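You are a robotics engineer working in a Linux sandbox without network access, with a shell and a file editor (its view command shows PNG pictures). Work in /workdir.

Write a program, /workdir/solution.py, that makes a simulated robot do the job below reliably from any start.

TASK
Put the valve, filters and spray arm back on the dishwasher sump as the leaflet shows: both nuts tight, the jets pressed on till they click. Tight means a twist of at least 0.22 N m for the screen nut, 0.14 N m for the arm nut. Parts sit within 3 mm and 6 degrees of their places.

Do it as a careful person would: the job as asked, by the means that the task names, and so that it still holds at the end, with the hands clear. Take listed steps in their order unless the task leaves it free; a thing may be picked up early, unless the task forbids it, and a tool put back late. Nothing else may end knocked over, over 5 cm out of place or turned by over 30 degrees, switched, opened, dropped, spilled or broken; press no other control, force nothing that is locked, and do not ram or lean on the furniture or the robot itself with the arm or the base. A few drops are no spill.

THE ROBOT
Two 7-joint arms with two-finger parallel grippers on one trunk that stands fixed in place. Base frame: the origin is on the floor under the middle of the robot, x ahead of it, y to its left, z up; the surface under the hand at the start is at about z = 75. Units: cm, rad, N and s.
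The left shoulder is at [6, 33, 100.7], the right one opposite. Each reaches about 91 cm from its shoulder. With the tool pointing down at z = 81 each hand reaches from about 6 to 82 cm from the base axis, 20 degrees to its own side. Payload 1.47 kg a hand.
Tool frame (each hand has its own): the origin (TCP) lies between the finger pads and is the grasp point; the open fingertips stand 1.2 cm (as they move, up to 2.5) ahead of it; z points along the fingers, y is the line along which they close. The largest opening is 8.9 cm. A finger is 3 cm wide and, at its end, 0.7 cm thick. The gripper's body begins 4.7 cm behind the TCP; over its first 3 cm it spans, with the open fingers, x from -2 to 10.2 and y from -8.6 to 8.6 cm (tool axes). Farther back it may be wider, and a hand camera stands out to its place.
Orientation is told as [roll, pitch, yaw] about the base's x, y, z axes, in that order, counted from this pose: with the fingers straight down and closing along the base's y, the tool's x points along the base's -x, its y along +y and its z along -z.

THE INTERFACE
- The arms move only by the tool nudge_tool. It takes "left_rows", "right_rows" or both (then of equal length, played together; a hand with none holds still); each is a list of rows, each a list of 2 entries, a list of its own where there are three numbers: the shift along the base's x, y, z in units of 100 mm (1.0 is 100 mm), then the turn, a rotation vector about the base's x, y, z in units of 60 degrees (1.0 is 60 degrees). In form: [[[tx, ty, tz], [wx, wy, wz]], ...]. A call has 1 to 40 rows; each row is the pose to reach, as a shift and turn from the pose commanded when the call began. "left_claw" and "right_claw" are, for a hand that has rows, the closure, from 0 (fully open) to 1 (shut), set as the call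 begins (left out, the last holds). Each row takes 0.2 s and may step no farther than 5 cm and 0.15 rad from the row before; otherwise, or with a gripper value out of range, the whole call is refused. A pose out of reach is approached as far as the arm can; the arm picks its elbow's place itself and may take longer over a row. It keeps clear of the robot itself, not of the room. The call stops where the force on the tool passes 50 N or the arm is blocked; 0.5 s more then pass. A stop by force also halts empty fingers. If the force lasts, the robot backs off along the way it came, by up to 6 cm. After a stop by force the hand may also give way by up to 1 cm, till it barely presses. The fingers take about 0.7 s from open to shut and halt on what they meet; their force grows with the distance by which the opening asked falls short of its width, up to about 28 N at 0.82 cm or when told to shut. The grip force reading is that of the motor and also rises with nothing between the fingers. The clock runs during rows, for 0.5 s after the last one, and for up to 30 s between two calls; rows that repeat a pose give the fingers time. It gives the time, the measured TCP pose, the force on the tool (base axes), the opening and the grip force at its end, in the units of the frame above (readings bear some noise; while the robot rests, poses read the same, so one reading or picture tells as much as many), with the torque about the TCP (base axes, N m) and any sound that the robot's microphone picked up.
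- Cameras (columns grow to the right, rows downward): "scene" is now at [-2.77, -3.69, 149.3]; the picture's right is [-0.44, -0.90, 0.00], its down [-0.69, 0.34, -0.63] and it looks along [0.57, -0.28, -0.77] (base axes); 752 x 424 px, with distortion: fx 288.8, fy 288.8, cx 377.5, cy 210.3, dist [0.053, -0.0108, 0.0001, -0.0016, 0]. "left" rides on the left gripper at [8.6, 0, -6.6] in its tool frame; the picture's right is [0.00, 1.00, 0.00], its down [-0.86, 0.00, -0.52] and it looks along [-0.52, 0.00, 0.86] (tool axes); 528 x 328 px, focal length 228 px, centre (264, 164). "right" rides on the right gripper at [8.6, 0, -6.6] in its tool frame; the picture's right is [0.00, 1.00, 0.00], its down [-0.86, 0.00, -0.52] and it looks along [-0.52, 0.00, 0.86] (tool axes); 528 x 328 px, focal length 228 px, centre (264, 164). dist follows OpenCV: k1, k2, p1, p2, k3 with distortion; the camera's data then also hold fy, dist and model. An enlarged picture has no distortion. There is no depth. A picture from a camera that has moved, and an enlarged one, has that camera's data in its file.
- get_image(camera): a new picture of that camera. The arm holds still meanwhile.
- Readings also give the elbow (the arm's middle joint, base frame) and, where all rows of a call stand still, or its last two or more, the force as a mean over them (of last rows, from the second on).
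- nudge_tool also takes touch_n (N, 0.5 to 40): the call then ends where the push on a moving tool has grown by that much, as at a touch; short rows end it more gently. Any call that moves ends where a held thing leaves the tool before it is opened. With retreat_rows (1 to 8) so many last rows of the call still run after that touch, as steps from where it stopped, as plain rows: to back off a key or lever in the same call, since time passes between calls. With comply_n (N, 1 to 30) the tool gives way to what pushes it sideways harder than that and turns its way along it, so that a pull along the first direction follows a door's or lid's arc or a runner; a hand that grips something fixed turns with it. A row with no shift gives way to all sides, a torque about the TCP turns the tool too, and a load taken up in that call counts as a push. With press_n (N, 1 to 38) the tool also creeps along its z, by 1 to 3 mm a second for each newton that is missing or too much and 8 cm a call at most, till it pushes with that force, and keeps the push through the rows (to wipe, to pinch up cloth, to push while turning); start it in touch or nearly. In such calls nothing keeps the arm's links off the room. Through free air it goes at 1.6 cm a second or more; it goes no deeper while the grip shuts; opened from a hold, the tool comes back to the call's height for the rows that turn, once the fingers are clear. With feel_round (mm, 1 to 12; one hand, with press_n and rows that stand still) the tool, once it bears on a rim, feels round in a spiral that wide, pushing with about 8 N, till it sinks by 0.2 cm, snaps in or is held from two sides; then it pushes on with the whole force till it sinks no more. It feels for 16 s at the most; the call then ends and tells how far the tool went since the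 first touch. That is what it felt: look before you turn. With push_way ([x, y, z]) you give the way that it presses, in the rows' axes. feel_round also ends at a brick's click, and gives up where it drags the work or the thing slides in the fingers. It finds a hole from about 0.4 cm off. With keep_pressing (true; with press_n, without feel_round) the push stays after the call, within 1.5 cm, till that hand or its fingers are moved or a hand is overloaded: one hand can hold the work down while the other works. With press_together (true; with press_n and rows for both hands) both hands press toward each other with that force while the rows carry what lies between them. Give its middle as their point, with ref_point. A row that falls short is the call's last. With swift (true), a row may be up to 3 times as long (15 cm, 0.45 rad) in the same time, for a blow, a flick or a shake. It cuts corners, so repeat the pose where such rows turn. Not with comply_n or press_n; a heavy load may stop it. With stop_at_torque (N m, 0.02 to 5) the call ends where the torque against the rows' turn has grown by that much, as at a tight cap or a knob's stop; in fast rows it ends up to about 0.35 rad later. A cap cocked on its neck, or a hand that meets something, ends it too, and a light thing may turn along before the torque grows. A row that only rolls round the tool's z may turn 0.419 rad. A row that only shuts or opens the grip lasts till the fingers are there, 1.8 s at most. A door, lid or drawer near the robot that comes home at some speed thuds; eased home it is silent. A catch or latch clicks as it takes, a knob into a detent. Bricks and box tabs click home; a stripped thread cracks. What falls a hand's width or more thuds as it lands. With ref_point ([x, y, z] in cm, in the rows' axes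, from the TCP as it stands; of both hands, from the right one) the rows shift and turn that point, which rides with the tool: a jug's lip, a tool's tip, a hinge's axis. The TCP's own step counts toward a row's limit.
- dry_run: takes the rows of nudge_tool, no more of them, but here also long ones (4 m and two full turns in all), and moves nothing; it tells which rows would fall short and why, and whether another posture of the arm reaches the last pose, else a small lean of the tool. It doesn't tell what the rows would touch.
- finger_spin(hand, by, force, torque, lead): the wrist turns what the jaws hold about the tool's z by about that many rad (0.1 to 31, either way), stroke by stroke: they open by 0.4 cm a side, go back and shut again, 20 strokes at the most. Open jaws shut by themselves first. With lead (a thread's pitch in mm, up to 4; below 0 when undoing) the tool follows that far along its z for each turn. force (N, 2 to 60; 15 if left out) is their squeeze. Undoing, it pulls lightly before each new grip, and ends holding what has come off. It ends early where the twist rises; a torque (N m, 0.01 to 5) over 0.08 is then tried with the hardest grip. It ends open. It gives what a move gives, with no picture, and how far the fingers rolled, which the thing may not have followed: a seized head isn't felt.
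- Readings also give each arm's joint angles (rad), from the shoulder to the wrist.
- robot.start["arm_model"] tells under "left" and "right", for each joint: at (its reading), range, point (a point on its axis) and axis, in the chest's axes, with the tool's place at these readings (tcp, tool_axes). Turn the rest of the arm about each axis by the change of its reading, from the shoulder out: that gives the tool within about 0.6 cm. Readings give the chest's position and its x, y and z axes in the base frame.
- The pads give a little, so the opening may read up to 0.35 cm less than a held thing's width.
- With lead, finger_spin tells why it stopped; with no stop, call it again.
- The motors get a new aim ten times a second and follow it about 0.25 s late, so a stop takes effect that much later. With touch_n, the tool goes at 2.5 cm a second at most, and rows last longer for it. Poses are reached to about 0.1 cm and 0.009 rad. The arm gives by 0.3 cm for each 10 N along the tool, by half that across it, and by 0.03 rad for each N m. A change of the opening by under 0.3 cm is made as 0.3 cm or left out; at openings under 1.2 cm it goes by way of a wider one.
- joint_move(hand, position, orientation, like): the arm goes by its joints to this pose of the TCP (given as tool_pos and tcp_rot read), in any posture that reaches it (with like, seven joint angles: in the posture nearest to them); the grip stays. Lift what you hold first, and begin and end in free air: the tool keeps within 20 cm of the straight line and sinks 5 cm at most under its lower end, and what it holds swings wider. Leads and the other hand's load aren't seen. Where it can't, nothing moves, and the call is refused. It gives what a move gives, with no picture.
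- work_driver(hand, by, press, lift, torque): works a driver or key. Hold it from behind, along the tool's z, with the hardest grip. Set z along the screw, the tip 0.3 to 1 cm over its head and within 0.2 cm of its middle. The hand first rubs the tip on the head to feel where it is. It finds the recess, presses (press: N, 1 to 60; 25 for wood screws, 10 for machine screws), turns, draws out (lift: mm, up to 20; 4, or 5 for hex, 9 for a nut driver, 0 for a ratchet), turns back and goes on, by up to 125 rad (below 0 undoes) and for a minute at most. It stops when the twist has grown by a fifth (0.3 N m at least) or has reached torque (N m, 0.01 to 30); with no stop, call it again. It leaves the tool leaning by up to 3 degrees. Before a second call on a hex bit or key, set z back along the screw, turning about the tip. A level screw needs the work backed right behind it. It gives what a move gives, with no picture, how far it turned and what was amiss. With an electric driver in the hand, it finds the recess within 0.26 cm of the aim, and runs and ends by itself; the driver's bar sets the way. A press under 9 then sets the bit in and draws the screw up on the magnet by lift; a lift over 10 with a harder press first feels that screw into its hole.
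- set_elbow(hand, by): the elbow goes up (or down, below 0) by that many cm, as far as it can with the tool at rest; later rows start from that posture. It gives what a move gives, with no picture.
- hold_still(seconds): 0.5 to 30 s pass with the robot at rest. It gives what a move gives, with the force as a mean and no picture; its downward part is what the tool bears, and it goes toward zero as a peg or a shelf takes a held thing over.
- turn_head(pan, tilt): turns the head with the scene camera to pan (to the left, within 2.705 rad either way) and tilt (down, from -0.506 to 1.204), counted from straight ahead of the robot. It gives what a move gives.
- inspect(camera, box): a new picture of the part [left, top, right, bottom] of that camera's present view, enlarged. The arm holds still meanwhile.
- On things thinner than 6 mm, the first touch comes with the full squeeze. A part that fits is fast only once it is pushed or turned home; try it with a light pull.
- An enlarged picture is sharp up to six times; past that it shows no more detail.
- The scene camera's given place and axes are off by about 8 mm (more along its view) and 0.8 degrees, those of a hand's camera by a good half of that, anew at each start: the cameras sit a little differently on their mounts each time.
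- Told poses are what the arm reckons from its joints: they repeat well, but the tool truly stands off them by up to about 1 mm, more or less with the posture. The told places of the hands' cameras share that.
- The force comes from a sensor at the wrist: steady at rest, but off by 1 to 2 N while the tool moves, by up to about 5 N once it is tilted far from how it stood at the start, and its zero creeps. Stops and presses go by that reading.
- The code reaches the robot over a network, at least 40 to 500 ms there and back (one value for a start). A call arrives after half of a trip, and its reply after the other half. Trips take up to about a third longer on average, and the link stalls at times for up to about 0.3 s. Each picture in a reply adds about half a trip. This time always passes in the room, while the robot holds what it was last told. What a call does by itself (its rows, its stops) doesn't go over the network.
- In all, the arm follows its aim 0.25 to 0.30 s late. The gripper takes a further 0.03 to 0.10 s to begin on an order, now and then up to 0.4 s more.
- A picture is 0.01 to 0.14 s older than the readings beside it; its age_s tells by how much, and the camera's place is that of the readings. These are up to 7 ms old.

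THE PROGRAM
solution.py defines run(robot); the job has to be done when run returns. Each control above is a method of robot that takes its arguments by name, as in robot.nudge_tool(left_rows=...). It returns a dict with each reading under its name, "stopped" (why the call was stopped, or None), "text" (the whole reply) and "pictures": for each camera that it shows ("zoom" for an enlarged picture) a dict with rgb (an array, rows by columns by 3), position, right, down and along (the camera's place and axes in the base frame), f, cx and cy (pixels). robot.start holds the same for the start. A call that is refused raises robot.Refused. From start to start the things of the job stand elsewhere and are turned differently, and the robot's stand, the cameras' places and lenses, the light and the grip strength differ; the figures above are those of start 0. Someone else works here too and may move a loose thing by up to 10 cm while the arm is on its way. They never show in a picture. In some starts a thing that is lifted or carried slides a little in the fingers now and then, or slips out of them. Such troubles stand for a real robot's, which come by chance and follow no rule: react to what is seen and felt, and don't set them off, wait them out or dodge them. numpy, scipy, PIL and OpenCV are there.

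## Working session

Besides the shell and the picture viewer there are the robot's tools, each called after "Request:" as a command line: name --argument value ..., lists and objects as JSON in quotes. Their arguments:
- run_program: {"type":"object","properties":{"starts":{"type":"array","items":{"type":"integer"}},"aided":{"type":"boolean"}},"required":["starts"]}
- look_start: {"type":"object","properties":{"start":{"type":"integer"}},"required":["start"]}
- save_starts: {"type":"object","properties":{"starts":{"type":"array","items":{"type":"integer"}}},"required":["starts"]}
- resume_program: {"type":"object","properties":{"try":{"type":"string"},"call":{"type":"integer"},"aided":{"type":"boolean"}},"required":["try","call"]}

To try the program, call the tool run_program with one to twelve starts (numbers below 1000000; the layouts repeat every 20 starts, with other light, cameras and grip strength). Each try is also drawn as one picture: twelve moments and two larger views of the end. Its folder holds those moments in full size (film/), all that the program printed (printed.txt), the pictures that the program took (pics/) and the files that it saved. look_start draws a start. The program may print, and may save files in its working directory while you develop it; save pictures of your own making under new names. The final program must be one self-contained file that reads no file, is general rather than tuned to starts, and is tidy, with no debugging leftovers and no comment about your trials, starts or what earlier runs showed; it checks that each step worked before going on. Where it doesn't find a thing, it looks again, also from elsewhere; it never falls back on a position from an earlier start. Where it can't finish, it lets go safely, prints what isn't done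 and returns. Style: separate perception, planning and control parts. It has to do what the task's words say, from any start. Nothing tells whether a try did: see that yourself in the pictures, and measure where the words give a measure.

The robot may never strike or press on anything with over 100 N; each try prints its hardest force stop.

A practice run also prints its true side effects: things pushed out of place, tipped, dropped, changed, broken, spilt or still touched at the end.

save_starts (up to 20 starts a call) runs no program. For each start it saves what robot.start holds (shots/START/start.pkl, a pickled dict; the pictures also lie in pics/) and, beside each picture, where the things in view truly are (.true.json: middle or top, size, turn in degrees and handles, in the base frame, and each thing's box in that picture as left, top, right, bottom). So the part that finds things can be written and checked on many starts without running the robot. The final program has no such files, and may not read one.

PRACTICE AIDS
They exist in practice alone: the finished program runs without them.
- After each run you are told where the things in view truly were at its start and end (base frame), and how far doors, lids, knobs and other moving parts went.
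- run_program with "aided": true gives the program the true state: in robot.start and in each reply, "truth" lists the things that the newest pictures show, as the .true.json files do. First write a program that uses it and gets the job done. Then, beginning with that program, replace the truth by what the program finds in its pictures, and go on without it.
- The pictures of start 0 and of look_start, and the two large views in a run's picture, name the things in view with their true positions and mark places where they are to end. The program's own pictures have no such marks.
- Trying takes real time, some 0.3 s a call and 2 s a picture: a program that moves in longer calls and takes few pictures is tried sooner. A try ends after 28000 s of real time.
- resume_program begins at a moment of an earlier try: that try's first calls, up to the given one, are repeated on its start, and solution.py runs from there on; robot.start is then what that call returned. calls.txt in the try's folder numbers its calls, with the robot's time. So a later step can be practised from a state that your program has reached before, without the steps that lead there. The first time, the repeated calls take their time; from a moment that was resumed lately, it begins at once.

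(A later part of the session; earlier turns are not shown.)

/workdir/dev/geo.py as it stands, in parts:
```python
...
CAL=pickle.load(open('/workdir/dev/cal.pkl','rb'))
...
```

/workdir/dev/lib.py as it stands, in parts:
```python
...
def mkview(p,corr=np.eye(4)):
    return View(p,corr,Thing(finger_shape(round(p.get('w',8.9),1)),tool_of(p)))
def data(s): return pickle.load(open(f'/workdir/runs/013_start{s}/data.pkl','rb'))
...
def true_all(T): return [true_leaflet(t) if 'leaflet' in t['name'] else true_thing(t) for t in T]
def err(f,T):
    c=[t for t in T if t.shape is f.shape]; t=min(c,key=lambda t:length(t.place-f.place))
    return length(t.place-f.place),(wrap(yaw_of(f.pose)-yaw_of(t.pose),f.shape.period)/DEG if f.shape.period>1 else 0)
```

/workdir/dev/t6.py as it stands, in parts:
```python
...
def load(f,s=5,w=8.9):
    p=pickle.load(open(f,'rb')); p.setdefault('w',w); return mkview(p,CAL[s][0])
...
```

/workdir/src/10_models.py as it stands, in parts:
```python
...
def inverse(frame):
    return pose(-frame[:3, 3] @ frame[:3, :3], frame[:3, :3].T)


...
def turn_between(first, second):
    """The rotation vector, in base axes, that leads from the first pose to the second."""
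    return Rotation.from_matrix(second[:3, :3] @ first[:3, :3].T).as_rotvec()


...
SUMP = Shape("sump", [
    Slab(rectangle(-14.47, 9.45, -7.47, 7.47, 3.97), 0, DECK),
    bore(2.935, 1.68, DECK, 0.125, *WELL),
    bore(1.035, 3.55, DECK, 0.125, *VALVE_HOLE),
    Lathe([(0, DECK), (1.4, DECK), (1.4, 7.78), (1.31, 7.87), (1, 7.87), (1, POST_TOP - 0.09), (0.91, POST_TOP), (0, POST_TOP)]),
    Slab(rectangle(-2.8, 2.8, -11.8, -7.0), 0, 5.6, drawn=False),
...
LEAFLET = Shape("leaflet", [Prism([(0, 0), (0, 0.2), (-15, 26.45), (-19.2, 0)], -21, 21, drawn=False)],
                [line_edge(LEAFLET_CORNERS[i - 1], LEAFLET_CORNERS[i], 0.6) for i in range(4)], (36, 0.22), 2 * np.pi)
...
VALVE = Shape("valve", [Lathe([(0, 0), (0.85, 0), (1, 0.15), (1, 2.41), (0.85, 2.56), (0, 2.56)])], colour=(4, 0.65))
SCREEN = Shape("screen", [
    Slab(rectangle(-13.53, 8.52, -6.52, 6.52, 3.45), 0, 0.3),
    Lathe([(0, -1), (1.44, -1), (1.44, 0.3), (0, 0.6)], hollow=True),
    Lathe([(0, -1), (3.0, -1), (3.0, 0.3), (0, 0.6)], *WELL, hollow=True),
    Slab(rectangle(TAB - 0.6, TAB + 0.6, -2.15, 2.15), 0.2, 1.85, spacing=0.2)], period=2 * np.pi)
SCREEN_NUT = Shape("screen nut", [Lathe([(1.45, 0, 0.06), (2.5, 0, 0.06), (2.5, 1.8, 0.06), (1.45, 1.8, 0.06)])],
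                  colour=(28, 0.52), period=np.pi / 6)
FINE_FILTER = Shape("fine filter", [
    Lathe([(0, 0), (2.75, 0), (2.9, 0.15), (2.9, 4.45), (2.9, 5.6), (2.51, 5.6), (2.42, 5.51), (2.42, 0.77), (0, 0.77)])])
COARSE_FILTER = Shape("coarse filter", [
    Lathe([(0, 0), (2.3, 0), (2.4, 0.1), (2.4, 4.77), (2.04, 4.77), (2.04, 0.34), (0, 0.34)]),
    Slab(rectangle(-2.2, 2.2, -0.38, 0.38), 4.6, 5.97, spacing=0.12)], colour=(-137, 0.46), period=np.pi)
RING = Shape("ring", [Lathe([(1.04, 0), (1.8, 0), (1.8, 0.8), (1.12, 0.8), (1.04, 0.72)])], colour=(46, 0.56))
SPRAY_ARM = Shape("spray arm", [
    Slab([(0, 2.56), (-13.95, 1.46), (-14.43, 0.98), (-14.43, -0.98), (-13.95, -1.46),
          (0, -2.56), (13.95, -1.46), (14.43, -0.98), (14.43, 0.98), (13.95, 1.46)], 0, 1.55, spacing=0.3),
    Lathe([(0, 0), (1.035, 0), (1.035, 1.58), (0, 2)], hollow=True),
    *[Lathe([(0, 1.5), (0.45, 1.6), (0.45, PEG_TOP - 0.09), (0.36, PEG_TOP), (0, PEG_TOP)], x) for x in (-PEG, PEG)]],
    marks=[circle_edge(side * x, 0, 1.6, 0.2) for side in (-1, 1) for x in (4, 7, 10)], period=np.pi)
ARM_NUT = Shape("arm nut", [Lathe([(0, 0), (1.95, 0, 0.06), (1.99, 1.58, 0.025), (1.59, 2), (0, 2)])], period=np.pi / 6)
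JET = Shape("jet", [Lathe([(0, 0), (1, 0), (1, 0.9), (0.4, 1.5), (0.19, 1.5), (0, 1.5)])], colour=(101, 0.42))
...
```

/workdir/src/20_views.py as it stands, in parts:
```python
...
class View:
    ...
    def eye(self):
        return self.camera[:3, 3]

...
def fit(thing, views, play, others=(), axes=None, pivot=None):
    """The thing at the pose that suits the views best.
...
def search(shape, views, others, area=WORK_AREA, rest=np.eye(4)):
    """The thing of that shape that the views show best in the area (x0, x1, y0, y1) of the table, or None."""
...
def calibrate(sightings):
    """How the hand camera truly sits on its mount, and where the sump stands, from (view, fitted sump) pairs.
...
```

View /workdir/start0/pics/000_scene.png

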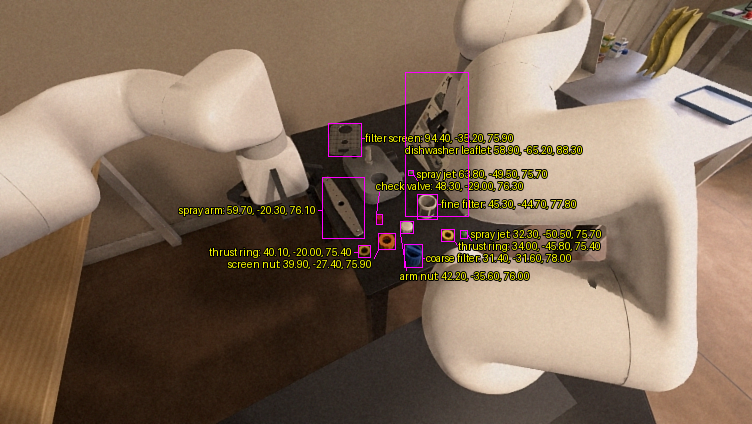

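Request:
run_program --starts '[10,11,12,13,14,15,16,17,18,19]' --aided true

```text
start 10: the program ran to its end; ended at 53 s after 25 calls; force stops 0; side effects: none; picture: runs/023_start10/film.png
truly, at the start (base frame, cm): check valve middle [46.6, -42.7, 76.3], turned 119.0 degrees; filter screen middle [88.8, -38.3, 75.9], turned 73.0 degrees; fine filter middle [35.6, -59.9, 77.8], turned 156.0 degrees; coarse filter middle [43.9, -33.1, 78.0], turned 25.0 degrees; thrust ring middle [32.0, -22.6, 75.4], turned 134.0 degrees; spray arm middle [60.2, -21.4, 76.1], turned -178.0 degrees; thrust ring middle [39.6, -26.3, 75.4], turned 170.0 degrees; screen nut middle [33.8, -34.7, 75.9], turned 101.0 degrees; arm nut middle [32.0, -49.1, 76.0], turned 102.0 degrees; spray jet middle [33.6, -40.3, 75.7], turned 87.0 degrees; spray jet middle [40.3, -42.3, 75.7], turned 128.0 degrees; dishwasher leaflet middle [62.6, -66.6, 88.3], turned -176.0 degrees
truly, at the end (base frame, cm): check valve middle [46.6, -42.7, 76.3], turned 119.0 degrees; filter screen middle [88.8, -38.3, 75.9], turned 73.0 degrees; fine filter middle [35.6, -59.9, 77.8], turned 156.0 degrees; coarse filter middle [43.9, -33.1, 78.0], turned 25.0 degrees; thrust ring middle [32.0, -22.6, 75.4], turned 134.0 degrees; spray arm middle [60.2, -21.4, 76.1], turned -178.0 degrees; thrust ring middle [39.6, -26.3, 75.4], turned 170.0 degrees; screen nut middle [33.8, -34.7, 75.9], turned 101.0 degrees; arm nut middle [32.0, -49.1, 76.0], turned 102.0 degrees; spray jet middle [33.6, -40.3, 75.7], turned 87.0 degrees; spray jet middle [40.3, -42.3, 75.7], turned 128.0 degrees; dishwasher sump middle [62.0, -37.2, 81.4], turned -180.0 degrees; dishwasher leaflet middle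 [62.6, -66.6, 88.3], turned -176.0 degrees
True
True 15.0 [ 0.06 -0.   -0.05  0.   -0.03 -0.    0.03] None
True 18.7 [-0.67 -0.1   0.45 -0.01  0.38  0.03 -0.35] None
True 22.3 [-0.38 -0.01  0.35 -0.01  0.06  0.01 -0.04] None
True 26.3 [-0.31  0.03  0.4  -0.01 -0.27  0.03  0.16] None
True 29.8 [-0.41  0.    0.41  0.   -0.05 -0.    0.04] None
True 36.8 [-0.48  0.05  0.58 -0.   -0.22  0.02  0.14] None
True 41.4 [-0.25  0.01  0.31  0.   -0.1  -0.    0.06] None
True 46.1 [-0.1   0.    0.12 -0.   -0.04  0.    0.02] None
True 53.1 [-0.28  0.02  0.33 -0.01 -0.13  0.01  0.09] None

start 11: the program ran to its end; ended at 52 s after 25 calls; force stops 0; side effects: none; picture: runs/023_start11/film.png
truly, at the start (base frame, cm): check valve middle [34.7, -10.0, 76.3], turned -178.0 degrees; filter screen middle [94.1, -24.2, 75.9], turned -21.0 degrees; fine filter middle [48.9, -40.4, 77.8], turned 176.0 degrees; coarse filter middle [35.8, -30.2, 78.0], turned 2.0 degrees; thrust ring middle [39.7, -16.6, 75.4], turned 21.0 degrees; spray arm middle [64.3, -11.5, 76.1], turned 176.0 degrees; thrust ring middle [43.0, -22.8, 75.4], turned 103.0 degrees; screen nut middle [33.0, -47.4, 75.9], turned -175.0 degrees; arm nut middle [29.6, -25.4, 76.0], turned -178.0 degrees; spray jet middle [57.6, -41.6, 75.7], turned -4.0 degrees; spray jet middle [51.7, -25.0, 75.7], turned -177.0 degrees; dishwasher sump middle [67.0, -27.2, 81.4], turned -180.0 degrees
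truly, at the end (base frame, cm): check valve middle [34.7, -10.0, 76.3], turned -178.0 degrees; filter screen middle [94.1, -24.2, 75.9], turned -21.0 degrees; fine filter middle [48.9, -40.4, 77.8], turned 176.0 degrees; coarse filter middle [35.8, -30.2, 78.0], turned 2.0 degrees; thrust ring middle [39.7, -16.6, 75.4], turned 21.0 degrees; spray arm middle [64.3, -11.5, 76.1], turned 176.0 degrees; thrust ring middle [43.0, -22.8, 75.4], turned 103.0 degrees; screen nut middle [33.0, -47.4, 75.9], turned -175.0 degrees; arm nut middle [29.6, -25.4, 76.0], turned -178.0 degrees; spray jet middle [57.6, -41.6, 75.7], turned -4.0 degrees; spray jet middle [51.7, -25.0, 75.7], turned -177.0 degrees; dishwasher sump middle [67.0, -27.2, 81.4], turned -180.0 degrees; dishwasher leaflet middle [63.9, -57.7, 88.3], turned 173.0 degrees
True
True 15.2 [ 0.06 -0.   -0.04  0.   -0.03 -0.    0.03] None
True 18.7 [-0.67 -0.11  0.45 -0.01  0.38  0.03 -0.35] None
True 22.2 [-0.38 -0.01  0.35 -0.    0.07  0.   -0.05] None
True 25.9 [-0.32  0.03  0.4  -0.01 -0.27  0.02  0.15] None
True 28.8 [-0.39  0.02  0.42 -0.01 -0.17  0.02  0.11] None
True 35.6 [-0.48  0.1   0.71 -0.02 -0.41  0.06  0.22] None
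True 40.1 [-0.22  0.02  0.36  0.   -0.19  0.01  0.1 ] None
True 44.6 [-0.06  0.    0.08 -0.   -0.04  0.    0.03] None
True 51.5 [-0.29  0.03  0.4  -0.   -0.23  0.02  0.14] None

start 12: the program ran to its end; ended at 51 s after 25 calls; force stops 0; side effects: none; picture: runs/023_start12/film.png
truly, at the start (base frame, cm): check valve middle [50.4, -27.0, 76.3], turned -96.0 degrees; filter screen middle [93.3, -28.1, 75.9], turned 76.0 degrees; fine filter middle [41.7, -16.7, 77.8], turned -74.0 degrees; coarse filter middle [40.9, -45.3, 78.0], turned 73.0 degrees; thrust ring middle [31.7, -24.8, 75.4], turned -90.0 degrees; spray arm middle [66.3, -12.3, 76.1], turned 177.0 degrees; thrust ring middle [33.1, -15.1, 75.4], turned 162.0 degrees; screen nut middle [45.6, -33.2, 75.9], turned -151.0 degrees; arm nut middle [37.8, -27.4, 76.0], turned -5.0 degrees; spray jet middle [36.6, -35.7, 75.7], turned 133.0 degrees; spray jet middle [51.9, -21.5, 75.7], turned -34.0 degrees
truly, at the end (base frame, cm): check valve middle [50.4, -27.0, 76.3], turned -96.0 degrees; filter screen middle [93.3, -28.1, 75.9], turned 76.0 degrees; fine filter middle [41.7, -16.7, 77.8], turned -74.0 degrees; coarse filter middle [40.9, -45.3, 78.0], turned 73.0 degrees; thrust ring middle [31.7, -24.8, 75.4], turned -90.0 degrees; spray arm middle [66.3, -12.3, 76.1], turned 177.0 degrees; thrust ring middle [33.1, -15.1, 75.4], turned 162.0 degrees; screen nut middle [45.6, -33.2, 75.9], turned -151.0 degrees; arm nut middle [37.8, -27.4, 76.0], turned -5.0 degrees; spray jet middle [36.6, -35.7, 75.7], turned 133.0 degrees; spray jet middle [51.9, -21.5, 75.7], turned -34.0 degrees; dishwasher sump middle [67.0, -27.2, 81.4], turned -180.0 degrees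; dishwasher leaflet middle [74.8, -52.3, 88.3], turned 179.0 degrees
True
True 14.5 [ 0.06 -0.   -0.04  0.   -0.03 -0.01  0.03] None
True 17.9 [-0.67 -0.11  0.45 -0.01  0.38  0.03 -0.35] None
True 21.4 [-0.37 -0.01  0.35 -0.    0.06  0.   -0.05] None
True 25.2 [-0.31  0.03  0.4  -0.02 -0.27  0.04  0.15] None
True 28.1 [-0.39  0.02  0.41 -0.01 -0.17  0.02  0.12] None
True 34.9 [-0.48  0.1   0.7  -0.01 -0.41  0.05  0.22] None
True 39.3 [-0.22  0.02  0.36 -0.   -0.19  0.01  0.1 ] None
True 43.8 [-0.06  0.    0.08 -0.01 -0.05  0.01  0.03] None
True 50.6 [-0.29  0.03  0.4  -0.01 -0.23  0.02  0.13] None

start 13: the program ran to its end; ended at 49 s after 25 calls; force stops 0; side effects: none; picture: runs/023_start13/film.png
truly, at the start (base frame, cm): check valve middle [32.9, -20.7, 76.3], turned 82.0 degrees; filter screen middle [90.8, -26.3, 75.9], turned -84.0 degrees; fine filter middle [49.8, -37.5, 77.8], turned 173.0 degrees; coarse filter middle [41.4, -17.0, 78.0], turned 37.0 degrees; thrust ring middle [49.1, -30.2, 75.4], turned -10.0 degrees; spray arm middle [66.5, -10.8, 76.1], turned 178.0 degrees; thrust ring middle [42.0, -9.0, 75.4], turned 117.0 degrees; screen nut middle [39.6, -26.1, 75.9], turned -150.0 degrees; arm nut middle [36.0, -47.3, 76.0], turned 46.0 degrees; spray jet middle [50.4, -21.0, 75.7], turned 97.0 degrees; spray jet middle [40.5, -36.0, 75.7], turned 73.0 degrees; dishwasher leaflet middle [70.7, -57.4, 88.3], turned 177.0 degrees; dishwasher sump middle [67.0, -27.2, 81.4], turned -180.0 degrees
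truly, at the end (base frame, cm): check valve middle [32.9, -20.7, 76.3], turned 82.0 degrees; filter screen middle [90.8, -26.3, 75.9], turned -84.0 degrees; fine filter middle [49.8, -37.5, 77.8], turned 173.0 degrees; coarse filter middle [41.4, -17.0, 78.0], turned 37.0 degrees; thrust ring middle [49.1, -30.2, 75.4], turned -10.0 degrees; spray arm middle [66.5, -10.8, 76.1], turned 178.0 degrees; thrust ring middle [42.0, -9.0, 75.4], turned 117.0 degrees; screen nut middle [39.6, -26.1, 75.9], turned -150.0 degrees; spray jet middle [50.4, -21.0, 75.7], turned 97.0 degrees; spray jet middle [40.5, -36.0, 75.7], turned 73.0 degrees; dishwasher sump middle [67.0, -27.2, 81.4], turned -180.0 degrees; dishwasher leaflet middle [70.7, -57.4, 88.3], turned 177.0 degrees
True
True 13.8 [-0.05  0.    0.03 -0.    0.03  0.01 -0.03] None
True 17.2 [-0.79 -0.15  0.53 -0.01  0.46  0.06 -0.43] None
True 20.5 [-0.53 -0.01  0.49 -0.01  0.09  0.01 -0.07] None
True 24.0 [-0.4   0.05  0.52 -0.01 -0.35  0.04  0.2 ] None
True 26.6 [-0.51  0.03  0.54 -0.01 -0.23  0.03  0.15] None
True 33.4 [-0.55  0.15  0.83 -0.02 -0.49  0.09  0.26] None
True 37.7 [-0.3   0.04  0.5  -0.01 -0.27  0.02  0.13] None
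True 42.1 [-0.15  0.01  0.21 -0.   -0.11  0.01  0.06] None
True 49.1 [-0.37  0.06  0.52 -0.01 -0.31  0.03  0.18] None

start 14: the program ran to its end; ended at 53 s after 25 calls; force stops 0; side effects: none; picture: runs/023_start14/film.png
truly, at the start (base frame, cm): check valve middle [41.5, -26.4, 76.3], turned -139.0 degrees; filter screen middle [93.4, -30.8, 75.9], turned -86.0 degrees; fine filter middle [35.3, -56.2, 77.8], turned 20.0 degrees; coarse filter middle [38.8, -45.4, 78.0], turned -24.0 degrees; thrust ring middle [32.3, -31.7, 75.4], turned -119.0 degrees; spray arm middle [68.4, -22.0, 76.1], turned 177.0 degrees; thrust ring middle [40.9, -19.5, 75.4], turned 149.0 degrees; screen nut middle [44.1, -38.0, 75.9], turned 176.0 degrees; arm nut middle [48.8, -24.0, 76.0], turned 78.0 degrees; spray jet middle [38.0, -38.4, 75.7], turned 96.0 degrees; spray jet middle [38.3, -30.9, 75.7], turned 64.0 degrees; dishwasher leaflet middle [65.1, -59.6, 88.3], turned 179.0 degrees; dishwasher sump middle [67.0, -37.2, 81.4], turned -180.0 degrees
truly, at the end (base frame, cm): check valve middle [41.5, -26.4, 76.3], turned -139.0 degrees; filter screen middle [93.4, -30.8, 75.9], turned -86.0 degrees; fine filter middle [35.3, -56.2, 77.8], turned 20.0 degrees; coarse filter middle [38.8, -45.4, 78.0], turned -24.0 degrees; thrust ring middle [32.3, -31.7, 75.4], turned -119.0 degrees; spray arm middle [68.4, -22.0, 76.1], turned 177.0 degrees; thrust ring middle [40.9, -19.5, 75.4], turned 149.0 degrees; screen nut middle [44.1, -38.0, 75.9], turned 176.0 degrees; arm nut middle [48.8, -24.0, 76.0], turned 78.0 degrees; spray jet middle [38.0, -38.4, 75.7], turned 96.0 degrees; spray jet middle [38.3, -30.9, 75.7], turned 64.0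 degrees; dishwasher sump middle [67.0, -37.2, 81.4], turned -180.0 degrees; dishwasher leaflet middle [65.1, -59.6, 88.3], turned 179.0 degrees
True
True 15.1 [ 0.06 -0.   -0.04  0.   -0.03 -0.    0.03] None
True 18.7 [-0.67 -0.11  0.45 -0.    0.38  0.03 -0.35] None
True 22.3 [-0.38 -0.01  0.35 -0.    0.07  0.   -0.05] None
True 26.1 [-0.31  0.03  0.4  -0.01 -0.26  0.02  0.15] None
True 29.3 [-0.38  0.02  0.4  -0.   -0.16  0.01  0.1 ] None
True 36.3 [-0.47  0.09  0.67 -0.01 -0.37  0.05  0.21] None
True 40.8 [-0.21  0.02  0.34 -0.   -0.17  0.01  0.09] None
True 45.4 [-0.04  0.01  0.06 -0.01 -0.03  0.01  0.02] None
True 52.4 [-0.28  0.03  0.37 -0.   -0.21  0.01  0.13] None

start 15: the program ran to its end; ended at 50 s after 25 calls; force stops 0; side effects: none; picture: runs/023_start15/film.png
truly, at the start (base frame, cm): check valve middle [30.0, -43.9, 76.3], turned -52.0 degrees; filter screen middle [87.0, -35.8, 75.9], turned 105.0 degrees; fine filter middle [40.6, -49.0, 77.8], turned 172.0 degrees; coarse filter middle [36.2, -40.8, 78.0], turned 106.0 degrees; thrust ring middle [31.1, -29.5, 75.4], turned -92.0 degrees; spray arm middle [59.8, -21.0, 76.1], turned 179.0 degrees; thrust ring middle [26.7, -37.1, 75.4], turned -124.0 degrees; screen nut middle [33.8, -60.5, 75.9], turned 142.0 degrees; arm nut middle [36.9, -29.4, 76.0], turned 99.0 degrees; spray jet middle [35.0, -24.3, 75.7], turned 178.0 degrees; spray jet middle [45.5, -40.6, 75.7], turned -37.0 degrees; dishwasher sump middle [62.0, -37.2, 81.4], turned -180.0 degrees
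truly, at the end (base frame, cm): check valve middle [30.0, -43.9, 76.3], turned -52.0 degrees; filter screen middle [87.0, -35.8, 75.9], turned 105.0 degrees; fine filter middle [40.6, -49.0, 77.8], turned 172.0 degrees; coarse filter middle [36.2, -40.8, 78.0], turned 106.0 degrees; thrust ring middle [31.1, -29.5, 75.4], turned -92.0 degrees; spray arm middle [59.8, -21.0, 76.1], turned 179.0 degrees; thrust ring middle [26.7, -37.1, 75.4], turned -124.0 degrees; screen nut middle [33.8, -60.5, 75.9], turned 142.0 degrees; arm nut middle [36.9, -29.4, 76.0], turned 99.0 degrees; spray jet middle [35.0, -24.3, 75.7], turned 178.0 degrees; spray jet middle [45.5, -40.6, 75.7], turned -37.0 degrees; dishwasher sump middle [62.0, -37.2, 81.4], turned -180.0 degrees; dishwasher leaflet middle [69.5, -62.5, 88.3], turned 177.0 degrees
True
True 15.0 [ 0.06 -0.   -0.04 -0.   -0.03 -0.    0.04] None
True 18.3 [-0.67 -0.1   0.46 -0.01  0.38  0.03 -0.34] None
True 21.6 [-0.41 -0.01  0.38 -0.    0.07  0.01 -0.05] None
True 25.0 [-0.29  0.02  0.37 -0.01 -0.25  0.03  0.14] None
True 28.1 [-0.37  0.    0.37 -0.   -0.04  0.    0.02] None
True 34.8 [-0.48  0.05  0.57 -0.   -0.22  0.02  0.15] None
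True 39.1 [-0.25  0.01  0.31  0.01 -0.1  -0.    0.06] None
True 43.4 [-0.09  0.    0.11 -0.   -0.04  0.    0.03] None
True 50.1 [-0.27  0.01  0.32 -0.   -0.13  0.01  0.09] None

start 16: the program ran to its end; ended at 53 s after 25 calls; force stops 0; side effects: none; picture: runs/023_start16/film.png
truly, at the start (base frame, cm): check valve middle [43.1, -11.0, 76.3], turned 99.0 degrees; filter screen middle [93.0, -30.5, 75.9], turned -66.0 degrees; fine filter middle [49.9, -33.2, 77.8], turned 166.0 degrees; coarse filter middle [53.1, -40.8, 78.0], turned 2.0 degrees; thrust ring middle [48.7, -11.4, 75.4], turned 127.0 degrees; spray arm middle [69.4, -11.3, 76.1], turned 178.0 degrees; thrust ring middle [30.1, -10.0, 75.4], turned -151.0 degrees; screen nut middle [44.8, -24.6, 75.9], turned 29.0 degrees; arm nut middle [36.5, -28.7, 76.0], turned -41.0 degrees; spray jet middle [28.6, -25.1, 75.7], turned -63.0 degrees; spray jet middle [38.1, -35.5, 75.7], turned 169.0 degrees; dishwasher leaflet middle [65.8, -58.3, 88.3], turned 175.0 degrees; dishwasher sump middle [67.0, -27.2, 81.4], turned -180.0 degrees
truly, at the end (base frame, cm): check valve middle [43.1, -11.0, 76.3], turned 99.0 degrees; filter screen middle [93.0, -30.5, 75.9], turned -66.0 degrees; fine filter middle [49.9, -33.2, 77.8], turned 166.0 degrees; coarse filter middle [53.1, -40.8, 78.0], turned 2.0 degrees; thrust ring middle [48.7, -11.4, 75.4], turned 127.0 degrees; spray arm middle [69.4, -11.3, 76.1], turned 178.0 degrees; thrust ring middle [30.1, -10.0, 75.4], turned -151.0 degrees; screen nut middle [44.8, -24.6, 75.9], turned 29.0 degrees; arm nut middle [36.5, -28.7, 76.0], turned -41.0 degrees; spray jet middle [28.6, -25.1, 75.7], turned -63.0 degrees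; spray jet middle [38.1, -35.5, 75.7], turned 169.0 degrees; dishwasher sump middle [67.0, -27.2, 81.4], turned -180.0 degrees; dishwasher leaflet middle [65.8, -58.3, 88.3], turned 175.0 degrees
True
True 15.1 [-0.04 -0.01  0.03  0.    0.02 -0.   -0.02] None
True 18.8 [-0.78 -0.15  0.52 -0.01  0.46  0.05 -0.42] None
True 22.4 [-0.52 -0.01  0.48 -0.    0.09  0.01 -0.07] None
True 26.4 [-0.39  0.05  0.51 -0.02 -0.35  0.04  0.2 ] None
True 29.5 [-0.5   0.03  0.53 -0.01 -0.22  0.03  0.15] None
True 36.6 [-0.54  0.14  0.81 -0.03 -0.48  0.08  0.26] None
True 41.2 [-0.3   0.04  0.49 -0.01 -0.26  0.02  0.13] None
True 46.0 [-0.14  0.01  0.19 -0.   -0.1   0.01  0.05] None
True 53.0 [-0.36  0.06  0.51 -0.01 -0.3   0.03  0.17] None

start 17: the program ran to its end; ended at 56 s after 25 calls; force stops 0; side effects: none; picture: runs/023_start17/film.png
truly, at the start (base frame, cm): check valve middle [34.1, -12.2, 76.3], turned -56.0 degrees; filter screen middle [91.7, -23.1, 75.9], turned 77.0 degrees; fine filter middle [59.6, -41.3, 77.8], turned -93.0 degrees; coarse filter middle [36.7, -19.7, 78.0], turned 32.0 degrees; thrust ring middle [46.4, -35.4, 75.4], turned -158.0 degrees; spray arm middle [65.6, -11.2, 76.1], turned 173.0 degrees; thrust ring middle [44.8, -15.1, 75.4], turned -74.0 degrees; screen nut middle [44.1, -49.9, 75.9], turned 131.0 degrees; arm nut middle [36.6, -40.7, 76.0], turned -121.0 degrees; spray jet middle [30.9, -7.4, 75.7], turned -62.0 degrees; spray jet middle [40.2, -10.1, 75.7], turned -75.0 degrees; dishwasher leaflet middle [70.9, -56.6, 88.3], turned -180.0 degrees; dishwasher sump middle [67.0, -27.2, 81.4], turned -180.0 degrees
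truly, at the end (base frame, cm): check valve middle [34.1, -12.2, 76.3], turned -56.0 degrees; filter screen middle [91.7, -23.1, 75.9], turned 77.0 degrees; fine filter middle [59.6, -41.3, 77.8], turned -93.0 degrees; coarse filter middle [36.7, -19.7, 78.0], turned 32.0 degrees; thrust ring middle [46.4, -35.4, 75.4], turned -158.0 degrees; spray arm middle [65.6, -11.2, 76.1], turned 173.0 degrees; thrust ring middle [44.8, -15.1, 75.4], turned -74.0 degrees; screen nut middle [44.1, -49.9, 75.9], turned 131.0 degrees; arm nut middle [36.6, -40.7, 76.0], turned -121.0 degrees; spray jet middle [30.9, -7.4, 75.7], turned -62.0 degrees; spray jet middle [40.2, -10.1, 75.7], turned -75.0 degrees; dishwasher sump middle [67.0, -27.2, 81.4], turned -180.0 degrees; dishwasher leaflet middle [70.9, -56.6, 88.3], turned -180.0 degrees
True
True 15.9 [ 0.03 -0.   -0.02  0.   -0.02 -0.    0.02] None
True 19.7 [-0.67 -0.11  0.46 -0.01  0.38  0.03 -0.35] None
True 23.5 [-0.38 -0.01  0.35  0.    0.07 -0.   -0.05] None
True 27.9 [-0.31  0.03  0.4  -0.01 -0.27  0.03  0.16] None
True 31.2 [-0.39  0.02  0.42 -0.01 -0.18  0.02  0.12] None
True 38.4 [-0.48  0.1   0.71 -0.02 -0.41  0.06  0.23] None
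True 43.2 [-0.22  0.02  0.36  0.01 -0.19  0.    0.1 ] None
True 48.0 [-0.06  0.    0.08 -0.   -0.05  0.    0.03] None
True 55.3 [-0.3   0.04  0.41 -0.01 -0.24  0.02  0.13] None

start 18: the program ran to its end; ended at 57 s after 25 calls; force stops 0; side effects: none; picture: runs/023_start18/film.png
truly, at the start (base frame, cm): check valve middle [28.0, -19.9, 76.3], turned -82.0 degrees; filter screen middle [87.7, -31.2, 75.9], turned 97.0 degrees; fine filter middle [42.0, -56.9, 77.8], turned 78.0 degrees; coarse filter middle [29.4, -30.4, 78.0], turned 169.0 degrees; thrust ring middle [27.1, -14.2, 75.4], turned 45.0 degrees; spray arm middle [63.2, -15.9, 76.1], turned 5.0 degrees; thrust ring middle [28.4, -44.5, 75.4], turned -145.0 degrees; screen nut middle [40.6, -39.2, 75.9], turned 130.0 degrees; arm nut middle [36.4, -11.7, 76.0], turned 138.0 degrees; spray jet middle [40.1, -27.4, 75.7], turned -88.0 degrees; spray jet middle [42.1, -20.1, 75.7], turned 157.0 degrees; dishwasher sump middle [62.0, -32.2, 81.4], turned -180.0 degrees; dishwasher leaflet middle [72.4, -61.5, 88.3], turned 170.0 degrees
truly, at the end (base frame, cm): check valve middle [28.0, -19.9, 76.3], turned -82.0 degrees; filter screen middle [87.7, -31.2, 75.9], turned 97.0 degrees; fine filter middle [42.0, -56.9, 77.8], turned 78.0 degrees; coarse filter middle [29.4, -30.4, 78.0], turned 169.0 degrees; thrust ring middle [27.1, -14.2, 75.4], turned 45.0 degrees; spray arm middle [63.2, -15.9, 76.1], turned 5.0 degrees; thrust ring middle [28.4, -44.5, 75.4], turned -145.0 degrees; screen nut middle [40.6, -39.2, 75.9], turned 130.0 degrees; arm nut middle [36.4, -11.7, 76.0], turned 138.0 degrees; spray jet middle [40.1, -27.4, 75.7], turned -88.0 degrees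; spray jet middle [42.1, -20.1, 75.7], turned 157.0 degrees; dishwasher sump middle [62.0, -32.2, 81.4], turned -180.0 degrees; dishwasher leaflet middle [72.4, -61.5, 88.3], turned 170.0 degrees
True
True 16.5 [ 0.06 -0.   -0.04  0.   -0.03 -0.    0.03] None
True 20.3 [-0.67 -0.11  0.46 -0.    0.38  0.03 -0.35] None
True 24.1 [-0.38 -0.01  0.35  0.    0.07  0.   -0.05] None
True 28.4 [-0.31  0.02  0.39 -0.01 -0.26  0.03  0.15] None
True 32.2 [-0.41  0.    0.41  0.   -0.05 -0.    0.04] None
True 39.4 [-0.5   0.05  0.59 -0.   -0.22  0.02  0.15] None
True 44.2 [-0.27  0.01  0.33  0.   -0.1  -0.    0.07] None
True 49.0 [-0.11 -0.    0.13  0.   -0.04 -0.    0.03] None
True 56.1 [-0.29  0.02  0.34 -0.   -0.14  0.01  0.09] None

start 19: the program ran to its end; ended at 52 s after 25 calls; force stops 0; side effects: none; picture: runs/023_start19/film.png
truly, at the start (base frame, cm): check valve middle [25.7, -14.6, 76.3], turned 28.0 degrees; filter screen middle [87.7, -26.4, 75.9], turned -87.0 degrees; fine filter middle [33.6, -47.7, 77.8], turned -149.0 degrees; coarse filter middle [27.1, -36.5, 78.0], turned 40.0 degrees; thrust ring middle [42.3, -15.4, 75.4], turned 99.0 degrees; spray arm middle [63.7, -15.0, 76.1], turned 178.0 degrees; thrust ring middle [37.9, -22.9, 75.4], turned -124.0 degrees; screen nut middle [43.3, -39.3, 75.9], turned 6.0 degrees; arm nut middle [35.6, -35.9, 76.0], turned -168.0 degrees; spray jet middle [47.0, -21.4, 75.7], turned 21.0 degrees; spray jet middle [27.5, -20.8, 75.7], turned -179.0 degrees; dishwasher sump middle [62.0, -32.2, 81.4], turned -180.0 degrees; dishwasher leaflet middle [69.7, -61.7, 88.3], turned -161.0 degrees
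truly, at the end (base frame, cm): check valve middle [25.7, -14.6, 76.3], turned 28.0 degrees; filter screen middle [87.7, -26.4, 75.9], turned -87.0 degrees; fine filter middle [33.6, -47.7, 77.8], turned -149.0 degrees; coarse filter middle [27.1, -36.5, 78.0], turned 40.0 degrees; thrust ring middle [42.3, -15.4, 75.4], turned 99.0 degrees; spray arm middle [63.7, -15.0, 76.1], turned 178.0 degrees; thrust ring middle [37.9, -22.9, 75.4], turned -124.0 degrees; screen nut middle [43.3, -39.3, 75.9], turned 6.0 degrees; arm nut middle [35.6, -35.9, 76.0], turned -168.0 degrees; spray jet middle [47.0, -21.4, 75.7], turned 21.0 degrees; spray jet middle [27.5, -20.8, 75.7], turned -179.0 degrees; dishwasher sump middle [62.0, -32.2, 81.4], turned -180.0 degrees; dishwasher leaflet middle [69.7, -61.7, 88.3], turned -161.0 degrees
True
True 15.3 [-0.05  0.    0.03 -0.    0.03  0.   -0.02] None
True 18.7 [-0.78 -0.15  0.52 -0.01  0.46  0.05 -0.42] None
True 22.2 [-0.54 -0.02  0.5   0.    0.1   0.   -0.08] None
True 25.7 [-0.41  0.05  0.52 -0.02 -0.35  0.04  0.2 ] None
True 28.9 [-0.56  0.01  0.57 -0.   -0.07  0.    0.05] None
True 35.8 [-0.62  0.09  0.75 -0.   -0.3   0.03  0.2 ] None
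True 40.2 [-0.36  0.02  0.46  0.   -0.15  0.    0.09] None
True 44.6 [-0.2   0.01  0.23 -0.   -0.08  0.01  0.05] None
True 51.5 [-0.42  0.04  0.5  -0.01 -0.21  0.02  0.14] None
```

```bash
cd /workdir && cat >> dev/lib.py <<'EOF'
def data2(s): return pickle.load(open(f'/workdir/runs/{"022" if s<10 else "023"}_start{s}/data.pkl','rb'))
EOF
cat > dev/s3.py <<'EOF'
exec(open('/workdir/dev/geo.py').read())
out={}
for s in map(int,sys.argv[1:]):
    D=data2(s); T=true_all(D['truth']); found=[]; line=f'{s:2d}'; t0=time.time()
    vs=[mkview(D['pics'][f'sv{k}']) for k in range(5)]
    for sh in [LEAFLET,SUMP,SCREEN,SPRAY_ARM,COARSE_FILTER,SCREEN_NUT,FINE_FILTER,RING,RING,VALVE,JET,JET,ARM_NUT]:
        if sh is SCREEN:
            cur=found[-1]; cv=[mkview(D['pics'][f'c{i}']) for i in range(5)]; t1=time.time()
            for play in ([1,1,.6,0,0,.04],[.2,.2,.2,.01,.01,.01]):
                si=[(v,fit(cur,[v],play)) for v in cv]
                corr,cur,worst=calibrate(si)
                for v in cv+vs: v.camera=v.told@corr
            found[-1]=cur; out[s]=(corr,cur.pose)
            line+=f' | CAL worst {worst:.2f} q {min(f.quality for _,f in si):.2f} e {err(cur,T)[0]:.2f} {time.time()-t1:.0f}s'
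            if s in CAL: d=inverse(CAL[s][0])@corr; line+=f' d {d[:3,3].round(2)} {turn_between(np.eye(4),d).round(4)} {(cur.place-CAL[s][1][:3,3]).round(2)}'
        t1=time.time(); f=search(sh,vs,found)
        if f is None: line+=f' | {sh.name[:6]} NONE'; continue
        e,a=err(f,T); found.append(f); line+=f' | {sh.name[:6]} {f.quality:.2f} {e:.1f}'+(f' {a:.0f}d' if abs(a)>3 else '')+('!!!' if e>1.6 else '')+(f' {time.time()-t1:.0f}s' if time.time()-t1>4 else '')
    print(line,round(time.time()-t0),flush=True)
pickle.dump(out,open(f'/tmp/cal_{sys.argv[1]}.pkl','wb'))
EOF
export OMP_NUM_THREADS=1
(python3 dev/s3.py 0 1 2 3 4 5 6 7 8 9 > /tmp/a.txt 2>&1 & sleep 1; python3 dev/s3.py 10 11 12 13 14 15 16 17 18 19 > /tmp/b.txt 2>&1; wait); cat /tmp/a.txt /tmp/b.txt
```

```text
Still running in the background as job /tmp/bash_jobs.1000/cb78afce9988 (pid 3813).
```

```bash
sleep 45; cat /tmp/a.txt /tmp/b.txt
```

```text
 0 | leafle 0.46 0.5 13s | sump 0.40 0.8 12s | CAL worst 0.02 q 0.69 e 0.13 2s d [0.05 0.03 0.03] [ 0.001 -0.001 -0.002] [-0.    0.   -0.02] | screen 0.75 0.0 9s | spray  0.42 0.1 6s | coarse 0.45 0.2 -8d 10s | screen 0.60 0.2 | fine f 0.58 0.2 | ring 0.73 0.1 | ring 0.65 0.3 | valve 0.65 0.2 | jet NONE | jet NONE | arm nu 0.63 0.2 62
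 1 | leafle 0.40 0.3 12s | sump 0.48 0.3 12s | CAL worst 0.05 q 0.65 e 0.10 2s d [ 0.03 -0.09  0.1 ] [-0.001 -0.002  0.004] [ 0.  -0.  -0.1] | screen 0.72 0.1 9s | spray  0.37 0.1 6s | coarse 0.49 0.0 9s | screen 0.44 0.1 | fine f 0.67 0.1 | ring 0.74 0.1 | ring 0.71 0.0 | valve 0.72 0.1 | jet 0.45 0.1 | jet 0.40 0.1 | arm nu 0.42 0.1 64
 2 | leafle 0.48 0.5 13s | sump 0.56 0.2 10s | CAL worst 0.05 q 0.66 e 0.09 2s d [ 0.04  0.04 -0.06] [ 0.    -0.002  0.002] [-0.04  0.01  0.08] | screen 0.71 0.0 9s | spray  0.39 0.2 8s | coarse 0.52 0.2 8s | screen 0.61 0.1 | fine f 0.57 0.3 | ring 0.65 0.3 | ring 0.64 0.2 | valve 0.45 0.3 | jet 0.39 0.2 | jet 0.35 0.2 | arm nu 0.57 0.1 60
 3 | leafle 0.69 0.1 12s | sump 0.62 0.1 10s | CAL worst 0.03 q 0.67 e 0.12 2s d [ 0.    0.01 -0.03] [ 0.001 -0.001  0.004] [ 0.03 -0.01  0.04] | screen 0.68 0.1 9s | spray  0.42 0.1 7s | coarse 0.45 0.1 9s | screen 0.60 0.0 | fine f 0.52 0.1 | ring 0.69 0.1 | ring 0.69 0.1 | valve 0.60 0.1 | jet 0.39 0.0 | jet 0.32 0.0 | arm nu 0.61 0.0 59
 4 | leafle 0.53 0.5 11s | sump 0.52 0.0 11s | CAL worst 0.04 q 0.67 e 0.15 2s d [ 0.02  0.04 -0.07] [ 0.    -0.001  0.001] [0.   0.01 0.09] | screen 0.74 0.0 9s | spray  0.30 0.1 6s | coarse 0.47 0.1 9s | screen 0.54 0.1 | fine f 0.67 0.1 | ring 0.72 0.1 | ring 0.44 0.1 | valve 0.59 0.1 | jet 0.39 0.2 | jet 0.30 0.2 | arm nu 0.60 0.1 59
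 5 | leafle 0.47 0.7 11s | sump 0.46 0.8 12s | CAL worst 0.03 q 0.67 e 0.25 2s d [ 0.    0.15 -0.07] [ 0.004 -0.     0.   ] [ 0.01 -0.01  0.11] | screen 0.74 0.2 9s | spray  0.38 0.2 6s | coarse 0.48 0.2 8s | screen 0.36 0.2 | fine f 0.63 0.2 | ring 0.68 0.2 | ring 0.56 0.1 | valve 0.69 0.2 | jet 0.44 0.2 | jet NONE | arm nu 0.61 0.2 58
 6 | leafle 0.46 1.1 11s | sump 0.43 1.1 12s | CAL worst 0.03 q 0.65 e 0.14 2s d [-0.03  0.04  0.01] [ 0.002  0.001 -0.001] [ 0.02 -0.01  0.01] | screen 0.70 0.2 8s | spray  0.33 0.1 6s | coarse 0.45 0.0 -3d 8s | screen 0.52 0.1 | fine f 0.67 0.1 | ring 0.67 0.1 | ring 0.69 0.0 | valve 0.64 0.1 | jet 0.44 0.1 | jet 0.38 0.1 | arm nu 0.61 0.1 57
 7 | leafle 0.59 0.4 10s | sump 0.46 0.3 12s | CAL worst 0.04 q 0.62 e 0.14 2s d [0.09 0.01 0.01] [ 0.    -0.003 -0.002] [0.01 0.01 0.  ] | screen 0.72 0.2 8s | spray  0.43 0.2 6s | coarse 0.45 0.2 9s | screen 0.58 0.2 | fine f 0.50 0.2 | ring 0.70 0.1 | ring 0.63 0.2 | valve 0.70 0.1 | jet 0.36 0.2 | jet 0.31 0.1 | arm nu 0.61 0.1 58
 8 | leafle 0.52 0.5 11s | sump 0.42 0.4 12s | CAL worst 0.04 q 0.68 e 0.06 2s d [ 0.06  0.08 -0.03] [ 0.002 -0.003  0.002] [0.05 0.   0.05] | screen 0.78 0.0 8s | spray  0.42 0.0 5s | coarse 0.50 0.1 7s | screen 0.53 0.1 | fine f 0.47 0.2 | ring 0.69 0.1 | ring 0.62 0.1 | valve 0.68 0.1 | jet 0.34 0.1 | jet 0.33 0.1 | arm nu 0.57 0.2 56
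 9 | leafle 0.39 0.6 13s | sump 0.39 0.4 14s | CAL worst 0.04 q 0.69 e 0.10 2s d [-0.02 -0.06 -0.05] [-0.003  0.001  0.001] [-0.   -0.01  0.04] | screen 0.73 0.1 10s | spray  0.33 0.2 7s | coarse 0.49 0.2 15s | screen 0.57 0.1 | fine f 0.70 0.1 | ring 0.77 0.1 | ring 0.71 0.2 | valve 0.53 0.2 | jet 0.41 0.2 | jet 0.30 0.2 | arm nu 0.60 0.2 78
10 | leafle 0.46 0.2 12s | sump 0.54 0.2 10s | CAL worst 0.02 q 0.65 e 0.20 2s d [ 0.01  0.02 -0.02] [ 0.001  0.    -0.002] [ 0.01 -0.01  0.04] | screen 0.71 0.2 9s | spray  0.41 0.1 5s | coarse 0.47 0.2 -5d 8s | screen 0.55 0.2 | fine f 0.43 0.2 | ring 0.74 0.1 | ring 0.70 0.1 | valve 0.66 0.2 | jet 0.36 0.2 | jet 0.31 0.2 | arm nu 0.59 0.3 59
11 | leafle 0.63 0.2 10s | sump 0.65 0.2 9s | CAL worst 0.06 q 0.66 e 0.08 2s d [-0.07 -0.04  0.1 ] [-0.     0.003 -0.001] [-0.01 -0.04 -0.08] | screen 0.78 0.1 8s | spray  0.34 0.2 6s | coarse 0.47 0.1 8s | screen 0.55 0.1 | fine f 0.67 0.2 | ring 0.74 0.2 | ring 0.71 0.1 | valve 0.45 0.2 | jet 0.46 0.1 | jet 0.43 0.1 | arm nu 0.58 0.2 54
12 | leafle 0.44 0.9 13s | sump 0.48 0.6 13s | CAL worst 0.05 q 0.70 e 0.16 2s | screen 0.74 0.3 9s | spray  0.35 0.1 7s | coarse 0.49 0.4 9s | screen 0.57 0.3 | fine f 0.60 0.3 | ring 0.63 0.3 | ring 0.58 0.3 | valve 0.60 0.2 | jet 0.36 0.4 | jet 0.35 0.1 | arm nu 0.55 0.3 64
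13 | leafle 0.62 0.0 11s | sump 0.64 0.1 10s | CAL worst 0.04 q 0.68 e 0.06 2s | screen 0.76 0.1 9s | spray  0.34 0.1 6s | coarse 0.50 0.2 9s | screen 0.56 0.1 | fine f 0.67 0.1 | ring 0.75 0.0 | ring 0.48 0.1 | valve 0.64 0.2 | jet 0.45 0.1 | jet 0.36 0.1 | arm nu 0.57 0.1 59
14 | leafle 0.50 1.0 11s | sump 0.37 0.4 13s | CAL worst 0.03 q 0.64 e 0.11 2s | screen 0.70 0.3 9s | spray  0.44 0.1 7s | coarse 0.52 0.2 7s | screen 0.56 0.2 | fine f 0.38 0.3 | ring 0.70 0.2 | ring 0.66 0.1 | valve 0.68 0.1 | jet 0.40 0.2 | jet 0.39 0.2 | arm nu 0.61 0.1 61
15 | leafle 0.45 0.8 11s | sump NONE | CAL worst 0.02 q -0.05 e 17.98 0s | screen NONE | spray  NONE | coarse NONE | screen NONE | fine f NONE | ring NONE | ring NONE | valve NONE | jet NONE | jet NONE | arm nu NONE 67
16 | leafle 0.53 0.6 10s | sump 0.48 0.2 12s | CAL worst 0.03 q 0.67 e 0.20 2s | screen 0.74 0.1 8s | spray  0.31 0.1 6s | coarse 0.51 0.1 7s | screen 0.59 0.1 | fine f 0.64 0.1 | ring 0.66 0.1 | ring 0.44 0.1 | valve 0.43 0.1 | jet 0.33 0.1 | jet NONE | arm nu 0.59 0.0 56
17 | leafle 0.42 0.6 12s | sump 0.42 0.7 12s | CAL worst 0.03 q 0.69 e 0.23 2s | screen 0.73 0.2 9s | spray  0.35 0.2 6s | coarse 0.50 0.3 9s | screen 0.52 0.2 | fine f 0.62 0.2 | ring 0.77 0.2 | ring 0.71 0.2 | valve 0.42 0.2 | jet NONE | jet NONE | arm nu 0.59 0.1 60
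18 | leafle 0.50 0.4 11s | sump 0.57 0.1 10s | CAL worst 0.04 q 0.68 e 0.07 2s | screen 0.74 0.2 9s | spray  0.41 0.1 6s | coarse 0.42 0.1 8s | screen 0.53 0.1 | fine f 0.45 0.3 | ring 0.55 0.2 | ring 0.43 0.2 | valve 0.59 0.2 | jet 0.33 0.3 | jet 0.33 0.3 | arm nu 0.40 0.3 59
19 | leafle 0.50 0.4 13s | sump 0.49 0.3 13s | CAL worst 0.04 q 0.69 e 0.14 2s | screen 0.71 0.1 12s | spray  0.40 0.0 11s | coarse 0.41 0.1 -11d 13s | screen 0.59 0.1 | fine f 0.58 0.1 | ring 0.69 0.1 | ring 0.64 0.1 | valve 0.61 0.2 | jet 0.38 0.1 | jet NONE | arm nu 0.61 0.0 80
```

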